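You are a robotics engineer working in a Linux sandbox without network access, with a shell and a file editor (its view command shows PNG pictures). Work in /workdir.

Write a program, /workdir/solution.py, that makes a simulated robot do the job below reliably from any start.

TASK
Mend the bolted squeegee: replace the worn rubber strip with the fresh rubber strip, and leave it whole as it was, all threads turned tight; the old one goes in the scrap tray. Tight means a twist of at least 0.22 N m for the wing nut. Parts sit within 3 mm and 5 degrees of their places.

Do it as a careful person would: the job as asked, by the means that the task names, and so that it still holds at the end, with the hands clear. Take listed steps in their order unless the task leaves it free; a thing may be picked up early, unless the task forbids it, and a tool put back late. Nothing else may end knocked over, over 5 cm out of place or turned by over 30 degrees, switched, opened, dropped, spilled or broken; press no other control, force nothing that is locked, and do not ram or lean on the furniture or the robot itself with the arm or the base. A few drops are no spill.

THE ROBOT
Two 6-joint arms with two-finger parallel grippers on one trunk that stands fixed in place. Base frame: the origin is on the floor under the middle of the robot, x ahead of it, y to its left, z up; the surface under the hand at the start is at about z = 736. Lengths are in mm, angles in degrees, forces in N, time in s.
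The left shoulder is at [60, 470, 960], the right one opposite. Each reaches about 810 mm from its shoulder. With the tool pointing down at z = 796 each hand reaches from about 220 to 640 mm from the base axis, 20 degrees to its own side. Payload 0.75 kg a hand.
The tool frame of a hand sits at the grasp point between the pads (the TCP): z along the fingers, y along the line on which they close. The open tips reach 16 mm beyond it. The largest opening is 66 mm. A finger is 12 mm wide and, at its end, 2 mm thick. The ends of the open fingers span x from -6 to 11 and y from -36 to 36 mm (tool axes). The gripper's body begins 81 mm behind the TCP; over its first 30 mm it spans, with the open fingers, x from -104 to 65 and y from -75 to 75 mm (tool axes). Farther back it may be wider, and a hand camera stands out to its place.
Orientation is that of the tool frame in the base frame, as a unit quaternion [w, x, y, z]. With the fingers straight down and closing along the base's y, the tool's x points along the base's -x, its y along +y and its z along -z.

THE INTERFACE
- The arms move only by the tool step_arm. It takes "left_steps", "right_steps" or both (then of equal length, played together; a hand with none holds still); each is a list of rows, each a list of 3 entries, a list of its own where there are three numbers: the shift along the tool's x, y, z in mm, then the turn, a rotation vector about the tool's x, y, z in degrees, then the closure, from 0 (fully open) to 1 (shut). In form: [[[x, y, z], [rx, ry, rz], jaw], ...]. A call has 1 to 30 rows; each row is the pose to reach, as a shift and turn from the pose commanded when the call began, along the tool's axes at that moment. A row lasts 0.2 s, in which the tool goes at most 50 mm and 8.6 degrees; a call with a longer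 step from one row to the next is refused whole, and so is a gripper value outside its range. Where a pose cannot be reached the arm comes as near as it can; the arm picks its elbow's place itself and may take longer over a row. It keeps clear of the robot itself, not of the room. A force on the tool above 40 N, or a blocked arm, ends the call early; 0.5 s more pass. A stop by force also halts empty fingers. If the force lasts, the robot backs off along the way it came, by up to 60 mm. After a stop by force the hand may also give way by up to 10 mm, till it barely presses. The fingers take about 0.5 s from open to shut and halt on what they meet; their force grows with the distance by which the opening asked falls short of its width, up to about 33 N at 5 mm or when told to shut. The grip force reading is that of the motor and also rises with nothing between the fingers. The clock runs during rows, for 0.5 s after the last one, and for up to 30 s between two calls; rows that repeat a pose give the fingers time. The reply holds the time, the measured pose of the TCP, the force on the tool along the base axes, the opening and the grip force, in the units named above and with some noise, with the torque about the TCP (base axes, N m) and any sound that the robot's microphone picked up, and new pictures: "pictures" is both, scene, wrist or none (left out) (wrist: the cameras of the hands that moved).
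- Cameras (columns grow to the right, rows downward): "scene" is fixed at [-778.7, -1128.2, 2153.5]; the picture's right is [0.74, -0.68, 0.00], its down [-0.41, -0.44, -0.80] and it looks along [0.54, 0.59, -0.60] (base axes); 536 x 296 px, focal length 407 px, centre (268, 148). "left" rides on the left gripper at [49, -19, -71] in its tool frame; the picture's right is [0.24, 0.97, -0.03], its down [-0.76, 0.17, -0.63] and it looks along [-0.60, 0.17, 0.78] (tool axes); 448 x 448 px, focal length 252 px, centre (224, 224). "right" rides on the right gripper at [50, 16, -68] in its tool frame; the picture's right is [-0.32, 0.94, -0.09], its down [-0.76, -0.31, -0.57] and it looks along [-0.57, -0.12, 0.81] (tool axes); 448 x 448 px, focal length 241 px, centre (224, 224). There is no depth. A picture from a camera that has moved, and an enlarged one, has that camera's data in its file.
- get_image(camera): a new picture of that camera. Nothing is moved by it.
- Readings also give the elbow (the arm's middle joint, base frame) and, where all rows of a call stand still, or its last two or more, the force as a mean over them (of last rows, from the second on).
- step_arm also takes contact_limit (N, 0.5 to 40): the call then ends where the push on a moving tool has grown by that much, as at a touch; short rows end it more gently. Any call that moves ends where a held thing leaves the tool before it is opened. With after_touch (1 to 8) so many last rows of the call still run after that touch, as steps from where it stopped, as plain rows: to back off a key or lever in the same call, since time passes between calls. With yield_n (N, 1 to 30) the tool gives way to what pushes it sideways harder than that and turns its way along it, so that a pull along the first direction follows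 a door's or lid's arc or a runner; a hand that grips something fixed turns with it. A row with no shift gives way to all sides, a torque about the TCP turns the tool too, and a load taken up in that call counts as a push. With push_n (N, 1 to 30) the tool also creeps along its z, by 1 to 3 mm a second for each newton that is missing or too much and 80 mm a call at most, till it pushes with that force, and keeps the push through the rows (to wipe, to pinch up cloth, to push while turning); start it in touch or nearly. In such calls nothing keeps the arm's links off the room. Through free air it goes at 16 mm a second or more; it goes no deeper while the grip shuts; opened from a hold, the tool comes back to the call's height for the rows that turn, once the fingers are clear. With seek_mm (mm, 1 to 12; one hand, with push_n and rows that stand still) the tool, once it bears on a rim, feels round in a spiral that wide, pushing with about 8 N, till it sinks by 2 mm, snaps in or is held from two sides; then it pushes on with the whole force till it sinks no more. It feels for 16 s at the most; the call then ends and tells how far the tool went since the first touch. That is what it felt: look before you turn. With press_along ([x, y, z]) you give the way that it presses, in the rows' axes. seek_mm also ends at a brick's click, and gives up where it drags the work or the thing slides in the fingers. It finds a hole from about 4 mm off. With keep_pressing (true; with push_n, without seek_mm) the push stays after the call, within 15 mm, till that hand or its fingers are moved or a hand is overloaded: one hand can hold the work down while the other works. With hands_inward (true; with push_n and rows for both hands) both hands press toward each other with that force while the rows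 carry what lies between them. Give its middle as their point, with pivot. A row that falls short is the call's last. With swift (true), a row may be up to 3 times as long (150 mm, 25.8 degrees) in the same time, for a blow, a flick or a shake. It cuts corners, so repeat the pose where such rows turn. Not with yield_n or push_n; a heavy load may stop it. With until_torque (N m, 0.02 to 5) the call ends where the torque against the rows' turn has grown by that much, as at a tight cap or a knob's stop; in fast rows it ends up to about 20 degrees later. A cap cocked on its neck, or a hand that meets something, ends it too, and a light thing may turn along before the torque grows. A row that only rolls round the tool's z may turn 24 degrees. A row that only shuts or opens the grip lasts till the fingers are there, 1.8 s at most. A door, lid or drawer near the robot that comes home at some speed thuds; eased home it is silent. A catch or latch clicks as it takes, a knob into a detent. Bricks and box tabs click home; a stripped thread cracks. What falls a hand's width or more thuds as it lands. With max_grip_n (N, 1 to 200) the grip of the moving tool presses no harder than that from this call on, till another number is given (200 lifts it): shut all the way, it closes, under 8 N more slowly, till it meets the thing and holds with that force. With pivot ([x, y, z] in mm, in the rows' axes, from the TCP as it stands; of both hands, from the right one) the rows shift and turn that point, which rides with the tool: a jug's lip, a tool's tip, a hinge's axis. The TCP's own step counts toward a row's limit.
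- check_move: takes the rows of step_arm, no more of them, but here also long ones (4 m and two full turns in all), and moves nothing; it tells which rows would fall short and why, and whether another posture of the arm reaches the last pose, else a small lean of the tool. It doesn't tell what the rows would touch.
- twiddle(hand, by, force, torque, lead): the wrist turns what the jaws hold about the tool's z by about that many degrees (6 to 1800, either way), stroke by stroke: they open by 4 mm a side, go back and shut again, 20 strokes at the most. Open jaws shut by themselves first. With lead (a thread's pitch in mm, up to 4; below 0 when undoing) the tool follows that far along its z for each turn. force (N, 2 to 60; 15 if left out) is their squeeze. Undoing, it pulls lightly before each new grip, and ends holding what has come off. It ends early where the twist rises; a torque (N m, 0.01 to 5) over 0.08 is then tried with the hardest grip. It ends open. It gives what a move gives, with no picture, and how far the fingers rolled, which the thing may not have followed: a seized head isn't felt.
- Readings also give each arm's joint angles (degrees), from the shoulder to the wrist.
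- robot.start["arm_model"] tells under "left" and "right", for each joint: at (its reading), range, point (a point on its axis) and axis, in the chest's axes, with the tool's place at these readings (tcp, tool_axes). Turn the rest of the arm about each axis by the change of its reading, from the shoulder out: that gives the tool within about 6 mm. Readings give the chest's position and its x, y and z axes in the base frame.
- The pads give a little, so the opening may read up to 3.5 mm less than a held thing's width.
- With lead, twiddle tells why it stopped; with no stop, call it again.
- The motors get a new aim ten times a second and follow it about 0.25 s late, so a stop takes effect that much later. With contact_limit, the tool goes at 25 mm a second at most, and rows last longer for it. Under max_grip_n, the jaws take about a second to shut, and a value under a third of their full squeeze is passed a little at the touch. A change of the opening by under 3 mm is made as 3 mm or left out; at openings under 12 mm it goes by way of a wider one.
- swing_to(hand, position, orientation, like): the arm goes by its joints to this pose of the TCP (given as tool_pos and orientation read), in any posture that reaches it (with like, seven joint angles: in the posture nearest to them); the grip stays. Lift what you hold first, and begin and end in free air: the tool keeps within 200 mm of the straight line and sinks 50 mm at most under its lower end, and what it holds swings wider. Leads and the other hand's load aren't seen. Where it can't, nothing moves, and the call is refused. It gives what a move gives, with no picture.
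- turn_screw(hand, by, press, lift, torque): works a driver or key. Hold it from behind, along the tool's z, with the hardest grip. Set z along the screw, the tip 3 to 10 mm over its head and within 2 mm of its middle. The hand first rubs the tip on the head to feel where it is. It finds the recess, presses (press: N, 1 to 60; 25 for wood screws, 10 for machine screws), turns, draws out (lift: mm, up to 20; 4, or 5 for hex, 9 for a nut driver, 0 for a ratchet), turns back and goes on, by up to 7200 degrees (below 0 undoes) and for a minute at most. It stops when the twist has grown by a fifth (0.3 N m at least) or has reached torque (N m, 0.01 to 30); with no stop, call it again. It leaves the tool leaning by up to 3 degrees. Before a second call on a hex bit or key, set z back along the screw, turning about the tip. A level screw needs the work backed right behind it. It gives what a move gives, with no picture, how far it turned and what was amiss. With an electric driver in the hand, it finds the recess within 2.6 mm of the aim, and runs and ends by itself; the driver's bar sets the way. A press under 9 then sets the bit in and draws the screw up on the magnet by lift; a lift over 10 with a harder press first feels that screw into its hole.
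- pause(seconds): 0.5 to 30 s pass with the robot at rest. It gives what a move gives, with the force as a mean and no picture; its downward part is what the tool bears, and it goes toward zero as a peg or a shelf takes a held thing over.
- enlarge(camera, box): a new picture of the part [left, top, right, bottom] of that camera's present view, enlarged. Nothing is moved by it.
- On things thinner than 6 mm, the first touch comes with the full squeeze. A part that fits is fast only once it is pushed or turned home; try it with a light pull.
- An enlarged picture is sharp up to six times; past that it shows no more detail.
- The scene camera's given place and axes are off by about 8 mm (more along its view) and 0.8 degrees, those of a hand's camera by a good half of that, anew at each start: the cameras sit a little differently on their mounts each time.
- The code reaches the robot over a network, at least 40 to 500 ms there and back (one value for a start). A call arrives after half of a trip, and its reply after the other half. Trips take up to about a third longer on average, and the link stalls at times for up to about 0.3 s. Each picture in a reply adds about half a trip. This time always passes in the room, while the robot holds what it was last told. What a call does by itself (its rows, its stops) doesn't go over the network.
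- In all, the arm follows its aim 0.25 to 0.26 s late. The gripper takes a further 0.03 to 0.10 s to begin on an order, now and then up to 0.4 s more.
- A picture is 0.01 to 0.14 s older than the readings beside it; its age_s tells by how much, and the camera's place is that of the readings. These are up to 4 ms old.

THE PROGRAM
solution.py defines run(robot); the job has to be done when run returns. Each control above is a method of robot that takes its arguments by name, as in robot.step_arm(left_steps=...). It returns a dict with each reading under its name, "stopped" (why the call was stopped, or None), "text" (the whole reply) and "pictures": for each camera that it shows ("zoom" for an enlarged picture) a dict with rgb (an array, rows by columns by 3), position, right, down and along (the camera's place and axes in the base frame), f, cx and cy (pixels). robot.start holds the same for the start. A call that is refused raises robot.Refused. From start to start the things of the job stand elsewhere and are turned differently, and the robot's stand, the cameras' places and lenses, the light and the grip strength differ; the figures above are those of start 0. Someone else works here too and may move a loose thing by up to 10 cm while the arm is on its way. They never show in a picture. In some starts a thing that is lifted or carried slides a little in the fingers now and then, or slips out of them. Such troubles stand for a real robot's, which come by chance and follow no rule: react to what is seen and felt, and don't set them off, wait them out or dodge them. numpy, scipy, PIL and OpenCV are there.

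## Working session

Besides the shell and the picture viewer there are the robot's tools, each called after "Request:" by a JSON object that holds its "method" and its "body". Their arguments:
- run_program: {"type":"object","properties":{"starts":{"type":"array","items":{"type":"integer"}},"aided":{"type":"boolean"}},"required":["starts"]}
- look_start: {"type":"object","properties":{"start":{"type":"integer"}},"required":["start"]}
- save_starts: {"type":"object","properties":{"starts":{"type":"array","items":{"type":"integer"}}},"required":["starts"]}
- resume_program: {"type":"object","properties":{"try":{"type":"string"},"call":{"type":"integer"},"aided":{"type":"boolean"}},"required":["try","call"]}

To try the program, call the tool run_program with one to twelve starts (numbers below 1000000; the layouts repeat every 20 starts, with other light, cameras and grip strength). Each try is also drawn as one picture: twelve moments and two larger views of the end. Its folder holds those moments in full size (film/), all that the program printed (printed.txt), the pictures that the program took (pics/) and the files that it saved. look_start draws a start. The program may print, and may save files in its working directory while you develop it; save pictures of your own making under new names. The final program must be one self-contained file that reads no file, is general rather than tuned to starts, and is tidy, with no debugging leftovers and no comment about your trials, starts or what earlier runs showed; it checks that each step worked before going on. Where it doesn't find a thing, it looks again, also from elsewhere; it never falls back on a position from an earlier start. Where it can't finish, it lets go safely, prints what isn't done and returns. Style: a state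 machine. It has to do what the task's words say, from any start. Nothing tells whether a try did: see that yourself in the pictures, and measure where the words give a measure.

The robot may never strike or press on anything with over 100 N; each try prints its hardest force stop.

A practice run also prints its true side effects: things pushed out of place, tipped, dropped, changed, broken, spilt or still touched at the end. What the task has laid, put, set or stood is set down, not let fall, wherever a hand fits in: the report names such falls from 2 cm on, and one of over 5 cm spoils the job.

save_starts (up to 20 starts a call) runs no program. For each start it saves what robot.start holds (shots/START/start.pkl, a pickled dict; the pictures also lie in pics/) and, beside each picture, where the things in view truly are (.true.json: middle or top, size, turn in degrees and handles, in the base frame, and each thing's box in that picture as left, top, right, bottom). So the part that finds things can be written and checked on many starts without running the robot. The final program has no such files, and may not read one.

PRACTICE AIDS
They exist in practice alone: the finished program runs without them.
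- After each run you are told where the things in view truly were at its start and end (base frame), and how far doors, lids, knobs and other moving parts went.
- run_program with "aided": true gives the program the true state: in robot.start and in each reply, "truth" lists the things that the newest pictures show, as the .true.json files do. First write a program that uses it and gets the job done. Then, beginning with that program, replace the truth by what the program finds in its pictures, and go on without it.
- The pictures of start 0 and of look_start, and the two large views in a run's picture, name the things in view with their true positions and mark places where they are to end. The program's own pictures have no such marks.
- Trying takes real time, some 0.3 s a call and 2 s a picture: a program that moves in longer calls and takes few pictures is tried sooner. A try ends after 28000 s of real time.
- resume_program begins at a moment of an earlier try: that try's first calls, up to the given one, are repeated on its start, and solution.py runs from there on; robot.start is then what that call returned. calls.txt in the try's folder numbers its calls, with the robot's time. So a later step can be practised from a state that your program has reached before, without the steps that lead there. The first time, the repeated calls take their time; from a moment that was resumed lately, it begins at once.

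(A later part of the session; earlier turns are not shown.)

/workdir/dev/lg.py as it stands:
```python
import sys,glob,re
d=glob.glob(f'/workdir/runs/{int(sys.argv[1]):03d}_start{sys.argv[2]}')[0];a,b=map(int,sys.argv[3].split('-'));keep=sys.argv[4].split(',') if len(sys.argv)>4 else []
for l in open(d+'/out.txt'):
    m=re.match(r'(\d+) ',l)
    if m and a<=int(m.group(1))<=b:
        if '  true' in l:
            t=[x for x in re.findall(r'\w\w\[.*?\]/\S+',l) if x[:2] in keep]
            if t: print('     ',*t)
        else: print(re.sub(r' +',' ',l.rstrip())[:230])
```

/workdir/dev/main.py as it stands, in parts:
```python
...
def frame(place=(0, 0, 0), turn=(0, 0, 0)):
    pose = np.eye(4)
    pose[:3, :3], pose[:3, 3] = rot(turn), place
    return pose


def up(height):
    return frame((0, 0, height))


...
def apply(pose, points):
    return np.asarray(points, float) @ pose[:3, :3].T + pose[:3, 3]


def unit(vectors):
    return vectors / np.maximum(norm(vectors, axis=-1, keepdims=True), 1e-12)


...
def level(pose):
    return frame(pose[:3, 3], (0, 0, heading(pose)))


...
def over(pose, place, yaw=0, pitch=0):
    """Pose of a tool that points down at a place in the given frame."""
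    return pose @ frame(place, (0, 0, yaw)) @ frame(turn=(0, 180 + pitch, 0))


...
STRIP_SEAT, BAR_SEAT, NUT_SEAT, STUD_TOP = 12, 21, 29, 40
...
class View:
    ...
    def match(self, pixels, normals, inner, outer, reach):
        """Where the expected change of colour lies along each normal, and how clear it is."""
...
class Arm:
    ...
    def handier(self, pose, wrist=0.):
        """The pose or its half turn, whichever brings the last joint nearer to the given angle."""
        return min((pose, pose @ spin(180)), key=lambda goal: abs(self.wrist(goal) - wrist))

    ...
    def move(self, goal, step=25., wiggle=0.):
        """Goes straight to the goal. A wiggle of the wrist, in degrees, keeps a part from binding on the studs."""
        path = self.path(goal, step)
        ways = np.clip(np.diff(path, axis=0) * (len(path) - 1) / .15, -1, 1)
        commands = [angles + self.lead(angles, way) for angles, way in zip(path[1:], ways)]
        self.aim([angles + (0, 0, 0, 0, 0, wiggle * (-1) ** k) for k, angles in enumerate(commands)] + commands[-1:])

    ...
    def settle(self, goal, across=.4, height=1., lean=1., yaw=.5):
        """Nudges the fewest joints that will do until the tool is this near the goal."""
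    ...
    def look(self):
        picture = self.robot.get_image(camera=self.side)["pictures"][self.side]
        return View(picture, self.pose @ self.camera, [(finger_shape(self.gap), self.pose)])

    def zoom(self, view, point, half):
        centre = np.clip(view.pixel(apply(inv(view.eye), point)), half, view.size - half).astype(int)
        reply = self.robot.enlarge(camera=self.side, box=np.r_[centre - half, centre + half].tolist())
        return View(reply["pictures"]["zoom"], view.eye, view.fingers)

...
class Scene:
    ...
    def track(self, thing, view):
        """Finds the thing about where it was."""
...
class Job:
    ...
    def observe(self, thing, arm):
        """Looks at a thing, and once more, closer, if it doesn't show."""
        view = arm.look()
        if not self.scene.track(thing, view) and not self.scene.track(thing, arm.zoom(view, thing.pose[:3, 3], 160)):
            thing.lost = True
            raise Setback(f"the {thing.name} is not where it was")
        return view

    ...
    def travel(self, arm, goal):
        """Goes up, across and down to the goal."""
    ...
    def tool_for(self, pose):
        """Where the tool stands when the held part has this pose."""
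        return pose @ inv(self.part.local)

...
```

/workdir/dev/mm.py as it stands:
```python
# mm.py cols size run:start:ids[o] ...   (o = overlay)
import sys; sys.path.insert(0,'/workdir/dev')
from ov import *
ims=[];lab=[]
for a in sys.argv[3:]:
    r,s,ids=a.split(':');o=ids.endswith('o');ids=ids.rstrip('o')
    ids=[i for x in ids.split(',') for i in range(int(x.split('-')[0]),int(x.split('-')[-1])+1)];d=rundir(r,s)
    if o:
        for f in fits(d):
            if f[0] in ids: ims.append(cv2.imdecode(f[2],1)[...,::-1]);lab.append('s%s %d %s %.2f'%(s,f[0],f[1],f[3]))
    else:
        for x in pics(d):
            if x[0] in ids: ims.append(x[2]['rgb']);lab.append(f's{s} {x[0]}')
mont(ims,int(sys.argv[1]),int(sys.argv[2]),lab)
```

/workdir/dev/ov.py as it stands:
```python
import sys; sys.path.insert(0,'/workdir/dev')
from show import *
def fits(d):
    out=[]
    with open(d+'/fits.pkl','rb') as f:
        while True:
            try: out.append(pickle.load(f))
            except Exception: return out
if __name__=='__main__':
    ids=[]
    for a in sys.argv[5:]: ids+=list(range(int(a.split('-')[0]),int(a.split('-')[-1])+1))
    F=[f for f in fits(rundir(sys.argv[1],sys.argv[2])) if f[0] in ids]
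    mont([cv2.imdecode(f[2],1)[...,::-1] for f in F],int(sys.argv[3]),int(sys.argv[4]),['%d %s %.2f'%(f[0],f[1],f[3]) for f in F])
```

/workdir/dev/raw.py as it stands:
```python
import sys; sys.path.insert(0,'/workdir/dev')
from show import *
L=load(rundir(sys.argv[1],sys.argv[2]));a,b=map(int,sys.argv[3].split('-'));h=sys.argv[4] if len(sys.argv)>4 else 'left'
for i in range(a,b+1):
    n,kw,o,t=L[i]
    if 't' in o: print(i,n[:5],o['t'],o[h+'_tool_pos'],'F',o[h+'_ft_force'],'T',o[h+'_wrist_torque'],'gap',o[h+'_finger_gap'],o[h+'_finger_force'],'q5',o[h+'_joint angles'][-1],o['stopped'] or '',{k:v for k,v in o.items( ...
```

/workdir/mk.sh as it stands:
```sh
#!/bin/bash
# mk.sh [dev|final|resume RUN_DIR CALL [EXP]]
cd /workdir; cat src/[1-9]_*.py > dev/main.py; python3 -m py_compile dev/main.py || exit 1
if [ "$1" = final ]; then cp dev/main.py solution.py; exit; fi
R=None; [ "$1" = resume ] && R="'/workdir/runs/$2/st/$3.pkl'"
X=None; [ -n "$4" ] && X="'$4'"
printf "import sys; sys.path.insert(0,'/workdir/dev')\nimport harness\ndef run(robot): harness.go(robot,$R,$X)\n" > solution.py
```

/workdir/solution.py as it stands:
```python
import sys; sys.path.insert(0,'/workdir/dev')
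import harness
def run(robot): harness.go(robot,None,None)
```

```bash
cd /workdir && python3 dev/mm.py 2 640 28:21:774o 28:21:777,789; python3 dev/raw.py 28 21 776-783
```

```text
776 step_ 1203.1 [378.9, 58.7, 800.5] F [4.0, -5.8, -5.4] T [0.05, 0.1, 0.06] gap 50.2 28.4 q5 -70.3  {"left joints allow a turn about the tool's z of": [100.0, -240.0]}
778 step_ 1208.3 [379.8, 58.0, 788.2] F [-7.4, 8.1, 10.6] T [-0.31, -0.2, 0.66] gap 49.9 26.8 q5 -69.8  {"left joints allow a turn about the tool's z of": [100.0, -240.0]}
779 step_ 1213.1 [381.2, 57.8, 776.6] F [-12.4, 16.3, 14.7] T [-0.13, -0.16, 0.32] gap 24.4 27.7 q5 -71.0  {"left joints allow a turn about the tool's z of": [100.0, -240.0]}
780 step_ 1216.3 [383.5, 54.1, 775.0] F [-9.4, 13.1, 19.4] T [0.46, 0.25, 0.02] gap 24.6 28.0 q5 -70.4  {"left joints allow a turn about the tool's z of": [100.0, -240.0]}
781 step_ 1217.5 [383.4, 54.2, 774.5] F [4.5, -6.6, 15.1] T [0.32, 0.18, -0.02] gap 24.6 27.5 q5 -70.4  {"left joints allow a turn about the tool's z of": [100.0, -240.0]}
782 step_ 1218.4 [383.1, 54.5, 774.5] F [5.9, -8.1, 13.3] T [0.27, 0.05, 0.5] gap 24.9 28.2 q5 -71.4  {"left joints allow a turn about the tool's z of": [100.0, -240.0]}
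783 step_ 1219.4 [383.0, 54.6, 774.4] F [0.5, 0.2, 13.7] T [0.12, 0.06, -0.42] gap 24.9 27.3 q5 -69.2  {"left joints allow a turn about the tool's z of": [100.0, -240.0]}
```

View /workdir/pics/m.png

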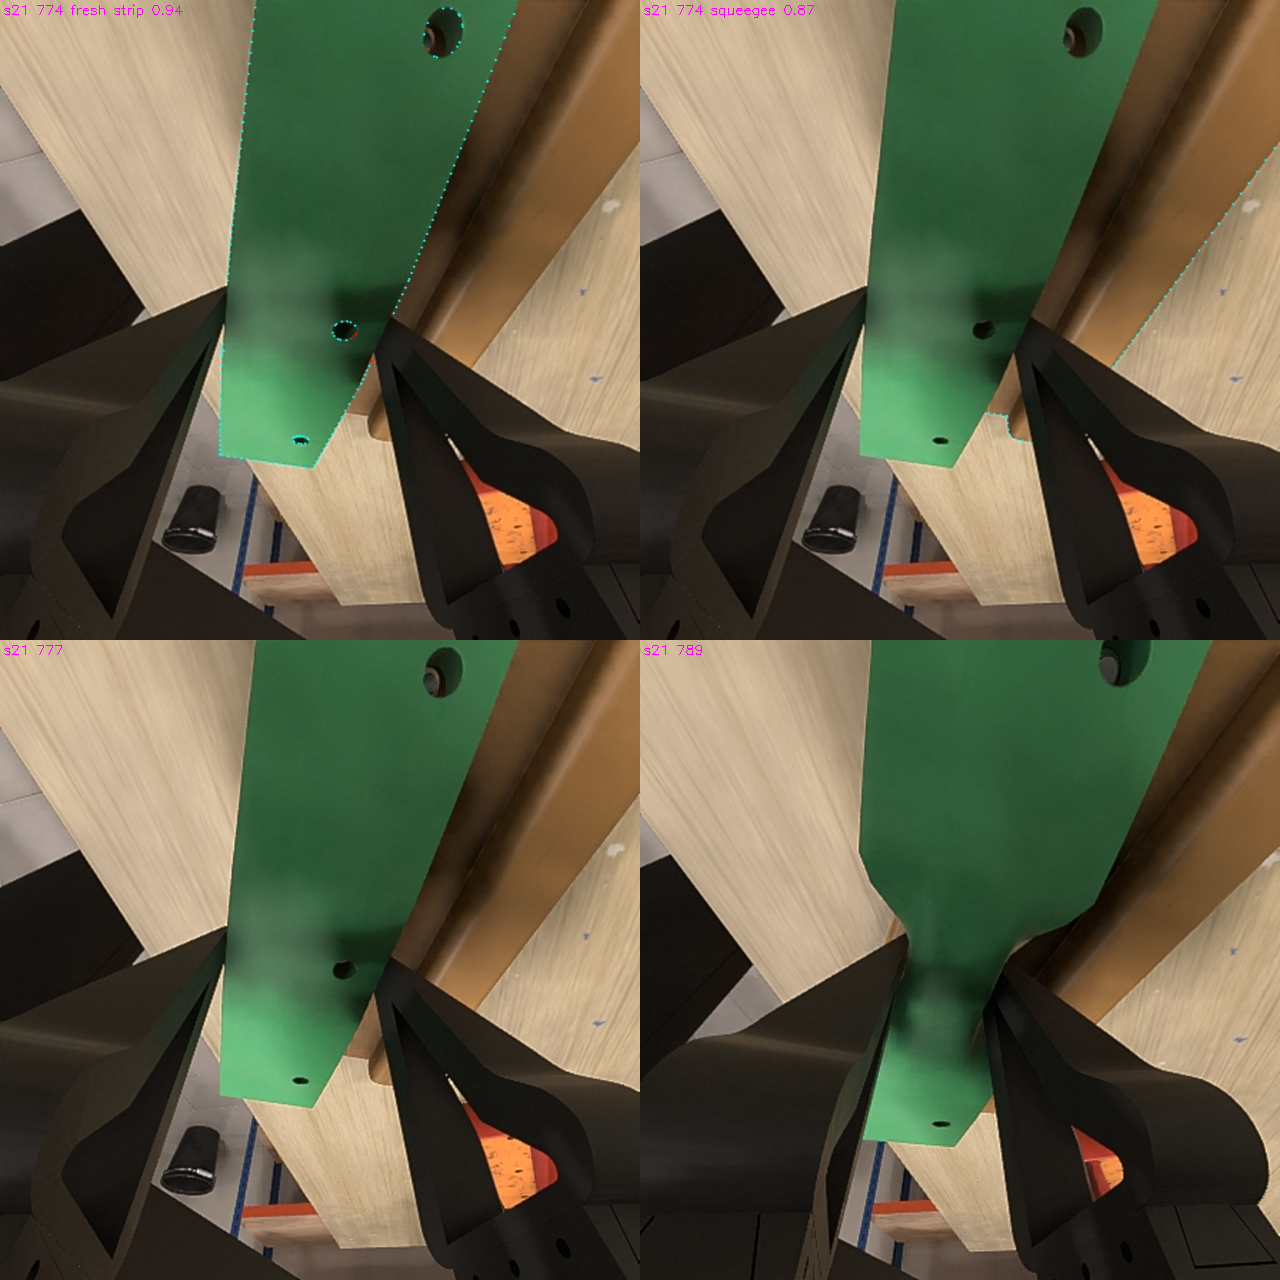

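```bash
cd /workdir && cat dev/e2.py | head -30; cat > dev/e5.py <<'E'
from main import *
def tr(R):
    o=R.r.get_image(camera='left')
    return ' '.join('%s%s/%.1f/%s'%(x['name'][:2],[round(c,1) for c in x['centre']],x['yaw'],x.get('tilt')) for x in o['truth'] if x['name'][:2] in('fr','bo'))
def go(j,R):
    s,L,Rr=j.scene,j.left,j.right
    part=j.part=s.fresh
    H=level(s.handle.pose)
    Rr.move(over(up(s.table),(300,-300,260)))
    print(H)
    # look at the strip from its free edge
    eye=apply(H,(-110,-150,70)); tgt=apply(H,(0,-10,30))
    z=unit(tgt-eye); y=unit(np.cross((0,0,1),z)); x=np.cross(y,z)
    C=np.eye(4); C[:3,0]=-y; C[:3,1]=np.cross(z,-y); C[:3,2]=z; C[:3,3]=eye
    top=(STUD_TOP+6)*s.scale
    goal=lambda h,a=0.: j.tool_for(level(s.handle.pose)@frame((a,0,h)))
    j.travel(L,goal(top+14,-36)); j.observe(part,L); j.observe(s.handle,L)
    L.move(goal(top+5),8)
    for _ in range(2):
        L.settle(goal(top+5),yaw=.3); s.track(s.handle,j.observe(part,L))
    G=Rr.handier(H@frame((-30,-175,50),(-105,0,0)))
    try:
        Rr.move(up(120)@G); Rr.move(G,12)
    except Setback as e: print(e)
    for h in np.arange(top+1,11,-4):
        L.move(goal(h),.8,1.5)
        print('H',round(h,1),'is',(inv(s.handle.pose)@part.pose)[:3,3],L.gap,round(L.torque,2),tr(R))
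        v=Rr.look(); Rr.zoom(v,apply(H,(0,-40,30)),80)
        if L.gap<45: break
E
./mk.sh resume 028_start21 762 e5
```

```text
from main import *
def tr(R,side='left'):
    o=R.r.get_image(camera=side);d={x['name'][:2]:x for x in o['truth']}
    print('   ',*[(k,d[k]['tilt'],d[k]['foot_top_z']) for k in('bo','wo') if k in d])
    return d['bo']['tilt']
def wig(L,goal,step,amp,period=4):
    path=L.path(goal,step)
    ways=np.clip(np.diff(path,axis=0)*(len(path)-1)/.15,-1,1)
    a6=np.array(amp,float);dq=np.linalg.solve(L.rates,np.r_[L.pose[:3,:3]@a6[:3],L.pose[:3,:3]@a6[3:]])
    cm=[a+L.lead(a,w)+dq*np.cos(2*np.pi*(k+1)/period) for k,(a,w) in enumerate(zip(path[1:],ways))]
    P=[L.forward(c)[0] for c in cm+[path[-1]+L.lead(path[-1],ways[-1])]]
    for f in range(0,len(P),20): L.play([(inv(L.command)@p,L.opening) for p in P[f:f+20]],**({'swift':True} if amp[5]>4 and period==2 else {}))
def go(j,R):
    s,L=j.scene,j.left
    j.part=w=s.worn
    for amp,step,per in TR:
        print('TRIAL',amp,step,per)
        off=inv(j.grasp(w))@L.handier(j.grasp(w))@frame((-4.5,0,0))
        j.straddle(L,w,lambda:j.grasp(w)@off,w.width+14);j.close(L,w.width);T0=L.pose
        for h in (7,11,15,19,24):
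            wig(L,up(h)@T0,step if h>7 else .5,amp,per)
            print(h,error(T0,L.pose),end='')
            if tr(R)>3: break
        wig(L,T0,1.,(0,0,0,0,0,2))
        L.grip(58);L.rise(30)
TR=(((0,0,0,0,0,4),.3,2),((0,0,0,0,0,4),.07,2),((0,0,0,0,0,7),.2,2),((0,0,0,0,0,11),.2,2),((0,0,0,0,0,2),.07,2),((0,0,0,0,0,8),.07,4))
```

Request:
{"method": "resume_program", "body": {"try": "028_start21", "call": 762, "aided": true}}

```text
start 21: the program ran to its end; ended at 1241 s after 58 calls; force stops 0; side effects: sq fresh is still touched; picture: runs/029_start21/film.png
truly, at the start (base frame, mm): bolted squeegee middle [430.0, 34.0, 751.0], turned -126.0 degrees; fresh rubber strip middle [395.0, 336.0, 753.0], turned -94.0 degrees; clamp bar middle [405.0, 53.0, 756.0], turned -126.0 degrees; wing nut middle [448.0, 112.0, 772.0], turned 67.0 degrees; wing nut middle [405.0, 53.0, 772.0], turned -126.0 degrees; wing nut middle [361.0, -7.0, 772.0], turned -7.0 degrees; worn rubber strip middle [394.0, 60.0, 747.0], turned -126.0 degrees; scrap top [469.0, -267.0, 734.0], turned -84.0 degrees; squeegee parts board middle [505.0, 328.0, 741.0], turned -94.0 degrees; scrap tray middle [469.0, -267.0, 745.0], turned -84.0 degrees
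truly, at the end (base frame, mm): bolted squeegee middle [419.0, 41.0, 751.0], turned -120.0 degrees; fresh rubber strip middle [381.0, 63.0, 749.0], turned -120.0 degrees; clamp bar middle [472.0, 331.0, 754.0], turned -94.0 degrees; wing nut middle [586.0, 407.0, 753.0], turned 86.0 degrees; wing nut middle [576.0, 322.0, 753.0], turned -93.0 degrees; wing nut middle [570.0, 238.0, 753.0], turned 86.0 degrees; worn rubber strip middle [476.0, -267.0, 739.0], turned 98.0 degrees; scrap top [476.0, -264.0, 734.0], turned -84.0 degrees; scrap tray middle [476.0, -264.0, 745.0], turned -84.0 degrees; squeegee parts board middle [505.0, 328.0, 741.0], turned -94.0 degrees; leaflet middle [781.0, 76.0, 863.0], turned -93.0 degrees
809     true bo[419, 41, 751]/-120/0 fr[381, 63, 749]/-120/0
```

```bash
cd /workdir && grep -v ' true' runs/029_start21/out.txt | cut -c1-200 | tail -42; python3 dev/mm.py 4 400 29:21:780,783,786,789,792,795,798,801,804,807,810
```

```text
763 r move [ 300.  -300.   983.8] err [-1.2  1.4  1.5 -0.1 -0.2  0.2] q5 35
[[  0.9   0.5   0.  392.8]
 [ -0.5   0.9  -0.   59.2]
 [ -0.    0.    1.  724.6]
 [  0.    0.    0.    1. ]]
764 l move [395.8 334.1 823.8] err [-1.6 -0.4  0.7 -0.1 -0.   0.1] q5 -74
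765 l move [348.4  79.2 823.8] err [-0.5  0.6  1.5 -0.  -0.   0. ] q5 -68
766 l move [348.4  79.2 805.1] err [ 0.  -0.1  2.  -0.1 -0.1  0. ] q5 -68
767   SEE fresh strip 0.92  [361.9  77.  784.8] h -29.8 d [ 0.3 -0.2 -0.1 -1.5 -2.9  0.1] loc [ 4.9 13.5 17.7]
768   SEE squeegee 0.86  [392.6  58.8 724.9] h -29.9 d [-0.3 -0.4  0.3 -0.  -0.1 -0.1] 
769 l move [380.   60.7 797.2] err [-0.6  0.1  2.4 -0.2  0.  -0.2] q5 -70
771 l settle 2 [-0.1  0.3 -0.7  0.  -0.3 -0.3]
772   SEE fresh strip 0.94  [392.7  58.5 779.2] h -29.6 d [ 0.   0.   0.3 -0.2 -0.2  0. ] loc [ 4.9 13.5 17.5]
772   SEE squeegee 0.87  [392.5  59.2 724.5] h -29.7 d [-0.   0.4 -0.4  0.   0.   0.2] 
776 l settle 4 [-0.   0.3  0.8  0.3 -0.3  0.2]
777   SEE fresh strip 0.91  [392.5  58.7 777.2] h -30.0 d [ 0.   0.   0.2 -0.  -0.   0. ] loc [ 4.9 13.5 17.3]
777   SEE squeegee 0.86  [392.3  59.2 724.4] h -29.8 d [-0.3 -0.  -0.1  0.   0.  -0.1] 
right hand out of reach, approached as far as the arm can: row 16 (row 16: joint 4 at its end (1 is at the shoulder); short by 5.0 mm and 3.0 degrees)
781 l move [379.7  60.9 792.3] err [ 0.6 -1.7  4.1 -0.3 -0.1 -0.2] q5 -70
H 49.4 is [-1.4  1.3 45.2] 50.2 -0.09 bo[418.0, 41.0, 751.0]/-120.0/0 fr[379.0, 65.0, 775.0]/-120.0/0
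784 l move [379.7  60.9 788.3] err [-0.4  0.3  2.5 -0.1 -0.1 -0.1] q5 -70
H 45.4 is [ 0.4  0.  42.9] 50.2 0.06 bo[418.0, 41.0, 751.0]/-120.0/0 fr[380.0, 63.0, 773.0]/-120.0/0
787 l move [379.7  60.9 784.3] err [ 0.3 -1.1  3.5 -0.1  0.1 -0.3] q5 -70
H 41.4 is [-0.8  0.9 37.8] 50.2 0.06 bo[418.0, 42.0, 751.0]/-120.0/0 fr[380.0, 64.0, 767.0]/-120.0/0
790 l move [379.7  60.9 780.3] err [ 0.  -0.7  2.8 -0.1 -0.1  0.3] q5 -71
H 37.4 is [-0.4  0.5 34.5] 50.2 -0.04 bo[418.0, 42.0, 751.0]/-120.0/0 fr[380.0, 64.0, 765.0]/-120.0/0
793 l move [379.7  60.9 776.3] err [-0.7  0.5  0.2  0.2  0.2  0.2] q5 -71
H 33.4 is [ 1.  -0.2 33.2] 50.2 -0.05 bo[418.0, 41.0, 751.0]/-120.0/0 fr[381.0, 63.0, 764.0]/-120.0/1
796 l move [379.7  60.9 772.3] err [-0.  -0.3  2.8 -0.1  0.  -0.4] q5 -70
H 29.4 is [-0.2  0.4 26.5] 50.2 0.04 bo[418.0, 41.0, 751.0]/-120.0/0 fr[380.0, 63.0, 756.0]/-119.0/0
799 l move [379.7  60.9 768.3] err [ 0.4 -0.7  2.5 -0.1 -0.3  0.6] q5 -71
H 25.4 is [-0.7  0.2 22.8] 50.2 -0.11 bo[418.0, 41.0, 751.0]/-120.0/0 fr[380.0, 63.0, 753.0]/-121.0/0
802 l move [379.7  60.9 764.3] err [ 0.1 -0.4  1.  -0.  -0.  -0.3] q5 -70
H 21.4 is [-0.4  0.3 20.3] 50.2 -0.05 bo[418.0, 41.0, 751.0]/-120.0/0 fr[380.0, 63.0, 752.0]/-120.0/0
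805 l move [379.7  60.9 760.3] err [-0.7  0.2  2.4 -0.   0.   0.5] q5 -71
H 17.4 is [ 0.8  0.1 15. ] 50.2 -0.0 bo[418.0, 41.0, 751.0]/-120.0/0 fr[381.0, 63.0, 749.0]/-120.0/0
808 l move [379.7  60.9 756.3] err [-0.6  0.3 -1.5  0.1  0.  -0.3] q5 -70
H 13.4 is [ 0.7  0.1 14.9] 50.2 -0.05 bo[419.0, 41.0, 751.0]/-120.0/0 fr[381.0, 63.0, 749.0]/-120.0/0
END cpu 0.7840181180000001Traceback (most recent call last):
  File "/workdir/dev/mm.py", line 14, in <module>
    mont(ims,int(sys.argv[1]),int(sys.argv[2]),lab)
    ~~~~^^^^^^^^^^^^^^^^^^^^^^^^^^^^^^^^^^^^^^^^^^^
  File "/workdir/dev/show.py", line 15, in mont
    cv2.imwrite(out,W[...,::-1])
    ~~~~~~~~~~~^^^^^^^^^^^^^^^^^
cv2.error: OpenCV(4.12.0) /io/opencv/modules/imgcodecs/src/loadsave.cpp:1146: error: (-215:Assertion failed) !_img.empty() in function 'imwrite'
```

View /workdir/pics/m.png

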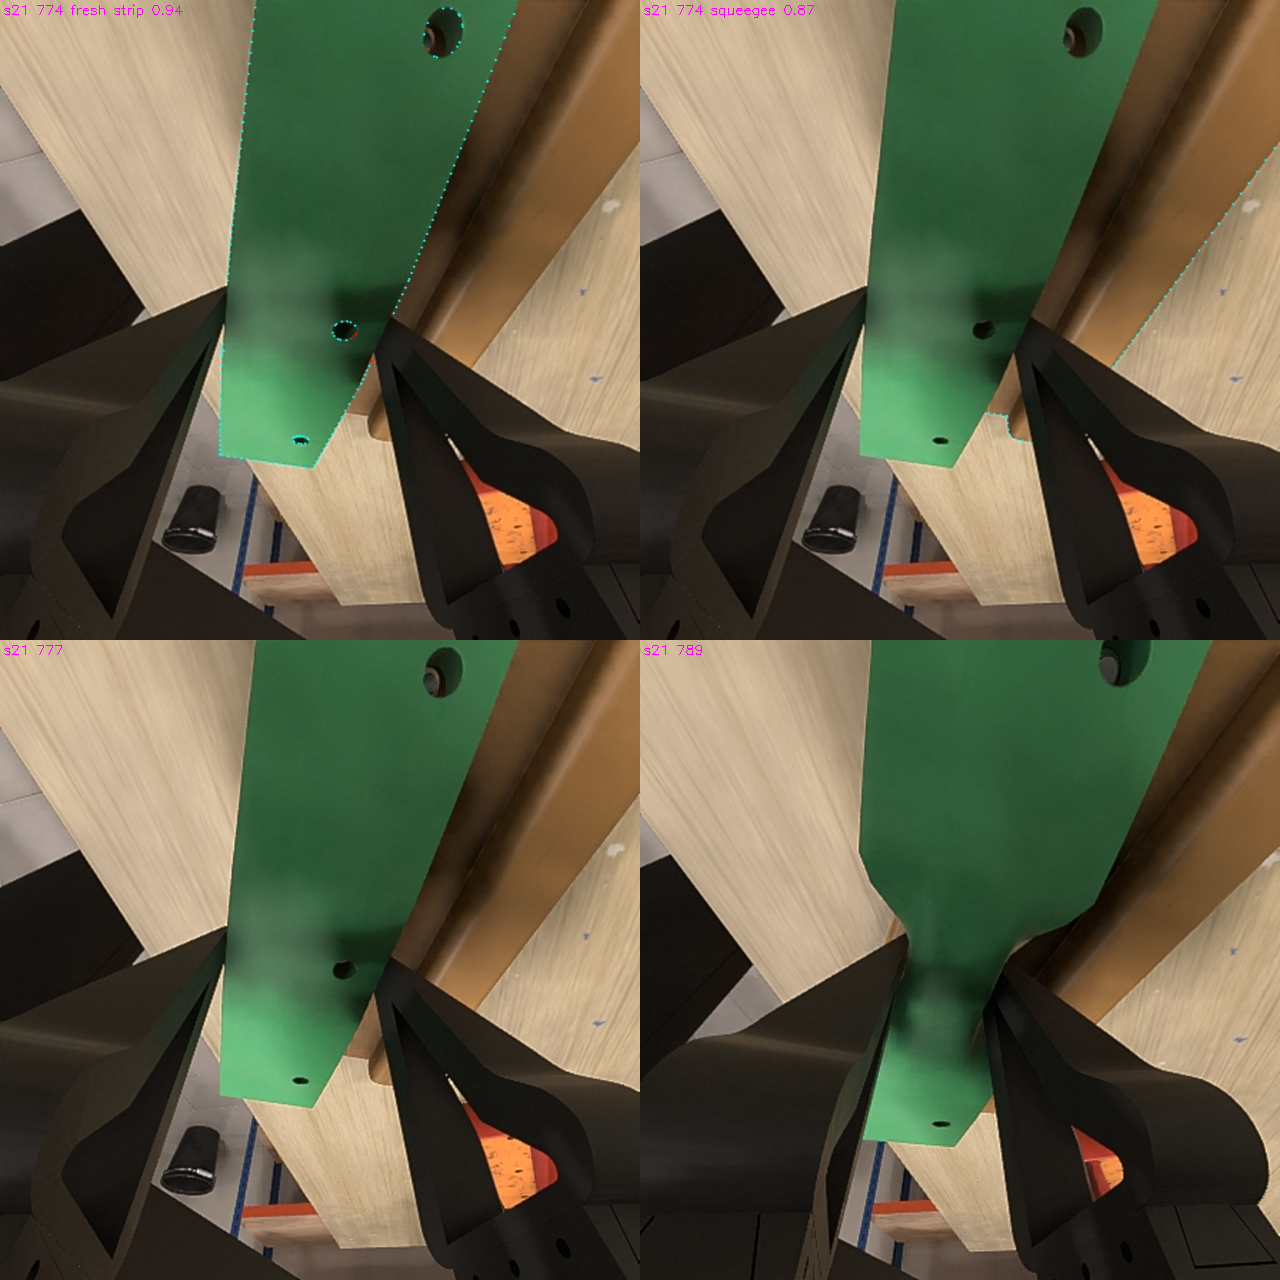

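```bash
cd /workdir && cat dev/lagdata.py; cat > dev/zb.py <<'E'
import sys,glob,re,numpy as np
np.set_printoptions(precision=1,suppress=True,linewidth=200)
for r in sys.argv[1:]:
  for d in sorted(glob.glob(f'/workdir/runs/{int(r):03d}_start*')):
    last=None;D=[];U=[]
    for l in open(d+'/out.txt'):
        m=re.match(r'(\d+) l move \[(.*?)\] err \[(.*?)\]',l)
        if m:
            p=np.array(m.group(2).split(),float);e=np.array(m.group(3).split(),float)
            if last is not None and np.linalg.norm((p-last)[:2])<3 and abs(e[:3]).max()<7:
                if p[2]<last[2]-8: D.append(np.r_[e[:3],np.hypot(p[0]-60,p[1]-470)])
                if p[2]>last[2]+8: U.append(np.r_[e[:3],np.hypot(p[0]-60,p[1]-470)])
            last=p
    if len(D)>3: print(d[-12:],len(D),np.mean(D,0),np.std(D,0),'up',len(U),np.mean(U,0),np.std(U,0))
E
python3 dev/zb.py 24 28
```

```text
import sys; sys.path.insert(0,'/workdir/dev')
from show import *
import main as M
from multiprocessing import Pool
class Fake:
    class Refused(Exception): pass
    def __init__(s,st): s.start=st
    def swing_to(s,**k): raise s.Refused()
def job(a):
    L=load(rundir(*a));arm=M.Arm(Fake(L[0][2]),'left');out=[];cmd=None
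    for i,(n,kw,o,t) in enumerate(L[1:],1):
        if n=='swing_to' and kw['hand']=='left': cmd=mk(q2R(kw['orientation']),kw['position']);arm.note(o)
        if n=='step_arm' and 'left_steps' in kw:
            q0=arm.angles;rows=kw['left_steps'];P=[cmd]+[cmd@M.frame(r[0],r[1]) for r in rows];cmd=P[-1];arm.note(o)
            try: c=arm.solve(cmd,arm.angles);c1=arm.solve(P[max(len(P)-3,0)],arm.angles)
            except M.Setback: continue
            out.append(np.r_[i,len(rows),arm.gap,rows[-1][2],arm.pose[:3,3],arm.angles,arm.angles-q0,c-arm.angles,c-c1])
    return a,np.array(out)
if __name__=='__main__':
    A=[tuple(map(int,x.split(':'))) for x in sys.argv[1:]]
    with Pool(2) as P: pickle.dump(dict(P.map(job,A,1)),open('/workdir/dev/lag.pkl','wb'))
s/024_start1 58 [  0.5  -0.6   1.  517.6] [ 1.1  1.   1.4 22. ] up 34 [ -0.4   0.3  -1.1 513.8] [ 0.7  0.8  1.3 24.4]
/024_start14 23 [  0.1  -0.2   0.3 365.1] [ 0.5  0.5  0.5 48.6] up 18 [  0.2  -0.    0.5 339.5] [ 0.5  0.3  0.4 48.9]
/024_start16 34 [  0.2  -0.2   0.3 358.2] [ 0.9  0.6  1.  60.5] up 22 [ -0.    0.2   1.3 371.9] [ 0.6  0.5  0.7 67.7]
/024_start19 60 [  1.    0.5   0.6 356.1] [ 0.9  0.7  0.9 44.3] up 38 [  0.5   0.5   0.2 361.8] [ 0.7  0.9  1.1 52.8]
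s/024_start6 56 [  0.5  -0.1   0.9 479.6] [ 0.8  0.6  0.9 36.2] up 36 [ -1.2   0.8   0.1 477.3] [ 0.6  0.6  0.7 39.2]
s/024_start8 33 [  0.7  -0.5   0.2 483.9] [ 0.8  1.   1.6 66. ] up 25 [ -0.   -0.1   0.5 471.5] [ 0.7  0.7  1.5 63.6]
/028_start21 52 [  0.3  -0.8   1.8 507.5] [ 0.9  0.7  1.6 56. ] up 32 [ -1.    0.3  -0.4 502.9] [ 0.7  0.6  1.9 54.7]
/028_start26 21 [  0.6  -0.6   1.3 499.3] [ 1.2  0.9  1.2 23.4] up 12 [ -0.2  -0.1   0.3 503.7] [ 0.5  0.2  0.6 24.2]
/028_start28 69 [  0.8  -0.6   0.3 493.1] [ 0.9  0.8  0.9 42.7] up 34 [ -0.1  -0.3  -0.  490.7] [ 0.5  0.4  0.8 45. ]
/028_start34 45 [  0.1  -0.1   0.4 286. ] [ 0.5  0.4  0.4 97.9] up 26 [  0.2  -0.1   0.8 310.1] [ 0.4  0.4  0.5 88.4]
/028_start39 36 [  0.1  -0.3   0.5 379.6] [ 0.7  0.6  0.7 59.4] up 24 [ -0.9  -0.   -0.8 378.3] [ 0.7  0.5  0.8 62.6]
```

```bash
cd /workdir && grep -n 'STATE\|SETBACK' runs/028_start34/out.txt | cut -d: -f2- | tail -22 | cut -c1-120; python3 dev/lg.py 28 34 555-580 fr | cut -c1-150; python3 dev/mm.py 3 448 28:34:560-600
```

```text
499 === STATE park clamp bar
510 === STATE pick worn strip
530 === STATE hand_over worn strip
551 === STATE scrap worn strip
562 === STATE draw_near fresh strip
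569 !!! SETBACK draw_near the fingers shut on 14 mm, not on 46 mm
569 === STATE recover fresh strip
573 === STATE draw_near fresh strip
579 !!! SETBACK draw_near the fingers shut on 14 mm, not on 46 mm
579 === STATE recover fresh strip
583 === STATE draw_near fresh strip
590 !!! SETBACK draw_near the fingers shut on 14 mm, not on 46 mm
590 === STATE recover fresh strip
594 === STATE draw_near fresh strip
600 !!! SETBACK draw_near the fingers shut on 14 mm, not on 46 mm
600 === STATE recover fresh strip
604 === STATE draw_near fresh strip
610 !!! SETBACK draw_near the fingers shut on 14 mm, not on 46 mm
610 === STATE recover fresh strip
614 === STATE draw_near fresh strip
624 !!! SETBACK draw_near the fingers shut on 14 mm, not on 46 mm
624 === STATE give_up fresh strip
555 r move [349. -81.9 809.6] err [ 1.5 0.2 1.3 0.3 -0.3 -0.2] q5 -31
      fr[237, 462, 753]/-84/0
556 SEE scrap tray 0.88 [350.2 -98.5 735.6] h -1.9 d [ 1. -8.1 -4. -1.1 -0.1 1.2]
556 SEE worn strip 0.70 FAIL [359.2 -97. 807.6] h -2.7 d [ 0.5 0.1 4. -0.3 0.1 0.2] loc [ 8.5 -11.6 5.4]
556 SEE worn strip 0.79 [359.4 -92.8 808.7] h -2.6 d [ 0.5 -1.6 5.2 -2.3 0. 0.3] loc [ 10.1 -12.4 0.3]
557 r move [349.4 -88.3 788.8] err [0.4 0.8 1.5 0.3 0.1 0.1] q5 -33
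558 r move [349.4 -88.3 750.8] err [-0.7 -2.5 -4.6 -0.2 0.2 -0.1] q5 -33
559 r grip 52 51.9
560 r move [352.1 -85.2 845.9] err [-0.1 0.5 -1.5 -0. -0.2 0.2] q5 -34
      fr[237, 462, 753]/-84/0
561 SEE worn strip 0.90 [357.1 -92.2 734.7] h -2.0 d [ -5.2 4.1 -12.3 -0.8 3.4 -0.2]
562 r move [ 300. -423.1 979.9] err [-0.1 -0.8 0.3 0.1 0.1 0. ] q5 11
562 === STATE draw_near fresh strip
563 l move [239.4 462. 829.9] err [-0.3 -1.1 0.4 0.1 -0.2 0.2] q5 -78
564 l move [239.4 462. 795. ] err [ 0.1 -0.7 0.5 0.1 -0.1 -0. ] q5 -78
      fr[237, 462, 753]/-84/0
565 SEE fresh strip 0.97 [248.2 463.5 749.5] h 5.9 d [ 0. 0.4 0.2 -0.3 -0. 0. ]
566 l move [239.4 462.4 785.2] err [-1. -0.5 0.5 0.1 -0. 0. ] q5 -78
567 l move [239.4 462.4 765.2] err [-0.3 -0. 0.2 0.1 -0.1 0. ] q5 -78
      fr[237, 462, 753]/-84/0
568 SEE fresh strip 0.97 [247.9 463.6 749.5] h 5.8 d [-0.3 0.1 0.1 -0.2 -0.1 -0.1]
569 l grip 0 14.1
569 !!! SETBACK draw_near the fingers shut on 14 mm, not on 46 mm
569 === STATE recover fresh strip
570 r grip 52 51.9
571 r move [ 300. -423.1 979.9] err [-0.2 0. -0.3 -0.1 0.1 0. ] q5 11
572 l grip 46 46.2
573 l move [238.2 461.7 829.9] err [-0. 0.1 0.7 -0. -0. 0. ] q5 -77
573 === STATE draw_near fresh strip
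574 l move [239.1 462.5 795.2] err [-0.2 0.3 0.5 -0. 0. 0.1] q5 -77
      fr[234, 461, 752]/-84/0
575 SEE fresh strip 0.95 [245.5 463.2 748.8] h 6.6 d [-2.4 -0.4 -0.7 0.4 0. 0.7]
576 l move [236.7 462. 784.5] err [-0.3 0.1 0.1 0.1 0. 0.1] q5 -77
577 l move [236.7 462. 764.5] err [-0.1 0.4 0.6 0.1 -0.1 -0.1] q5 -77
      fr[234, 461, 752]/-84/0
578 SEE fresh strip 0.88 [245.3 463.1 749.1] h 6.5 d [-0.2 -0.1 0.3 0.4 0.1 -0.1]
579 l grip 0 14.1
579 !!! SETBACK draw_near the fingers shut on 14 mm, not on 46 mm
579 === STATE recover fresh strip
580 r grip 52 51.9
```

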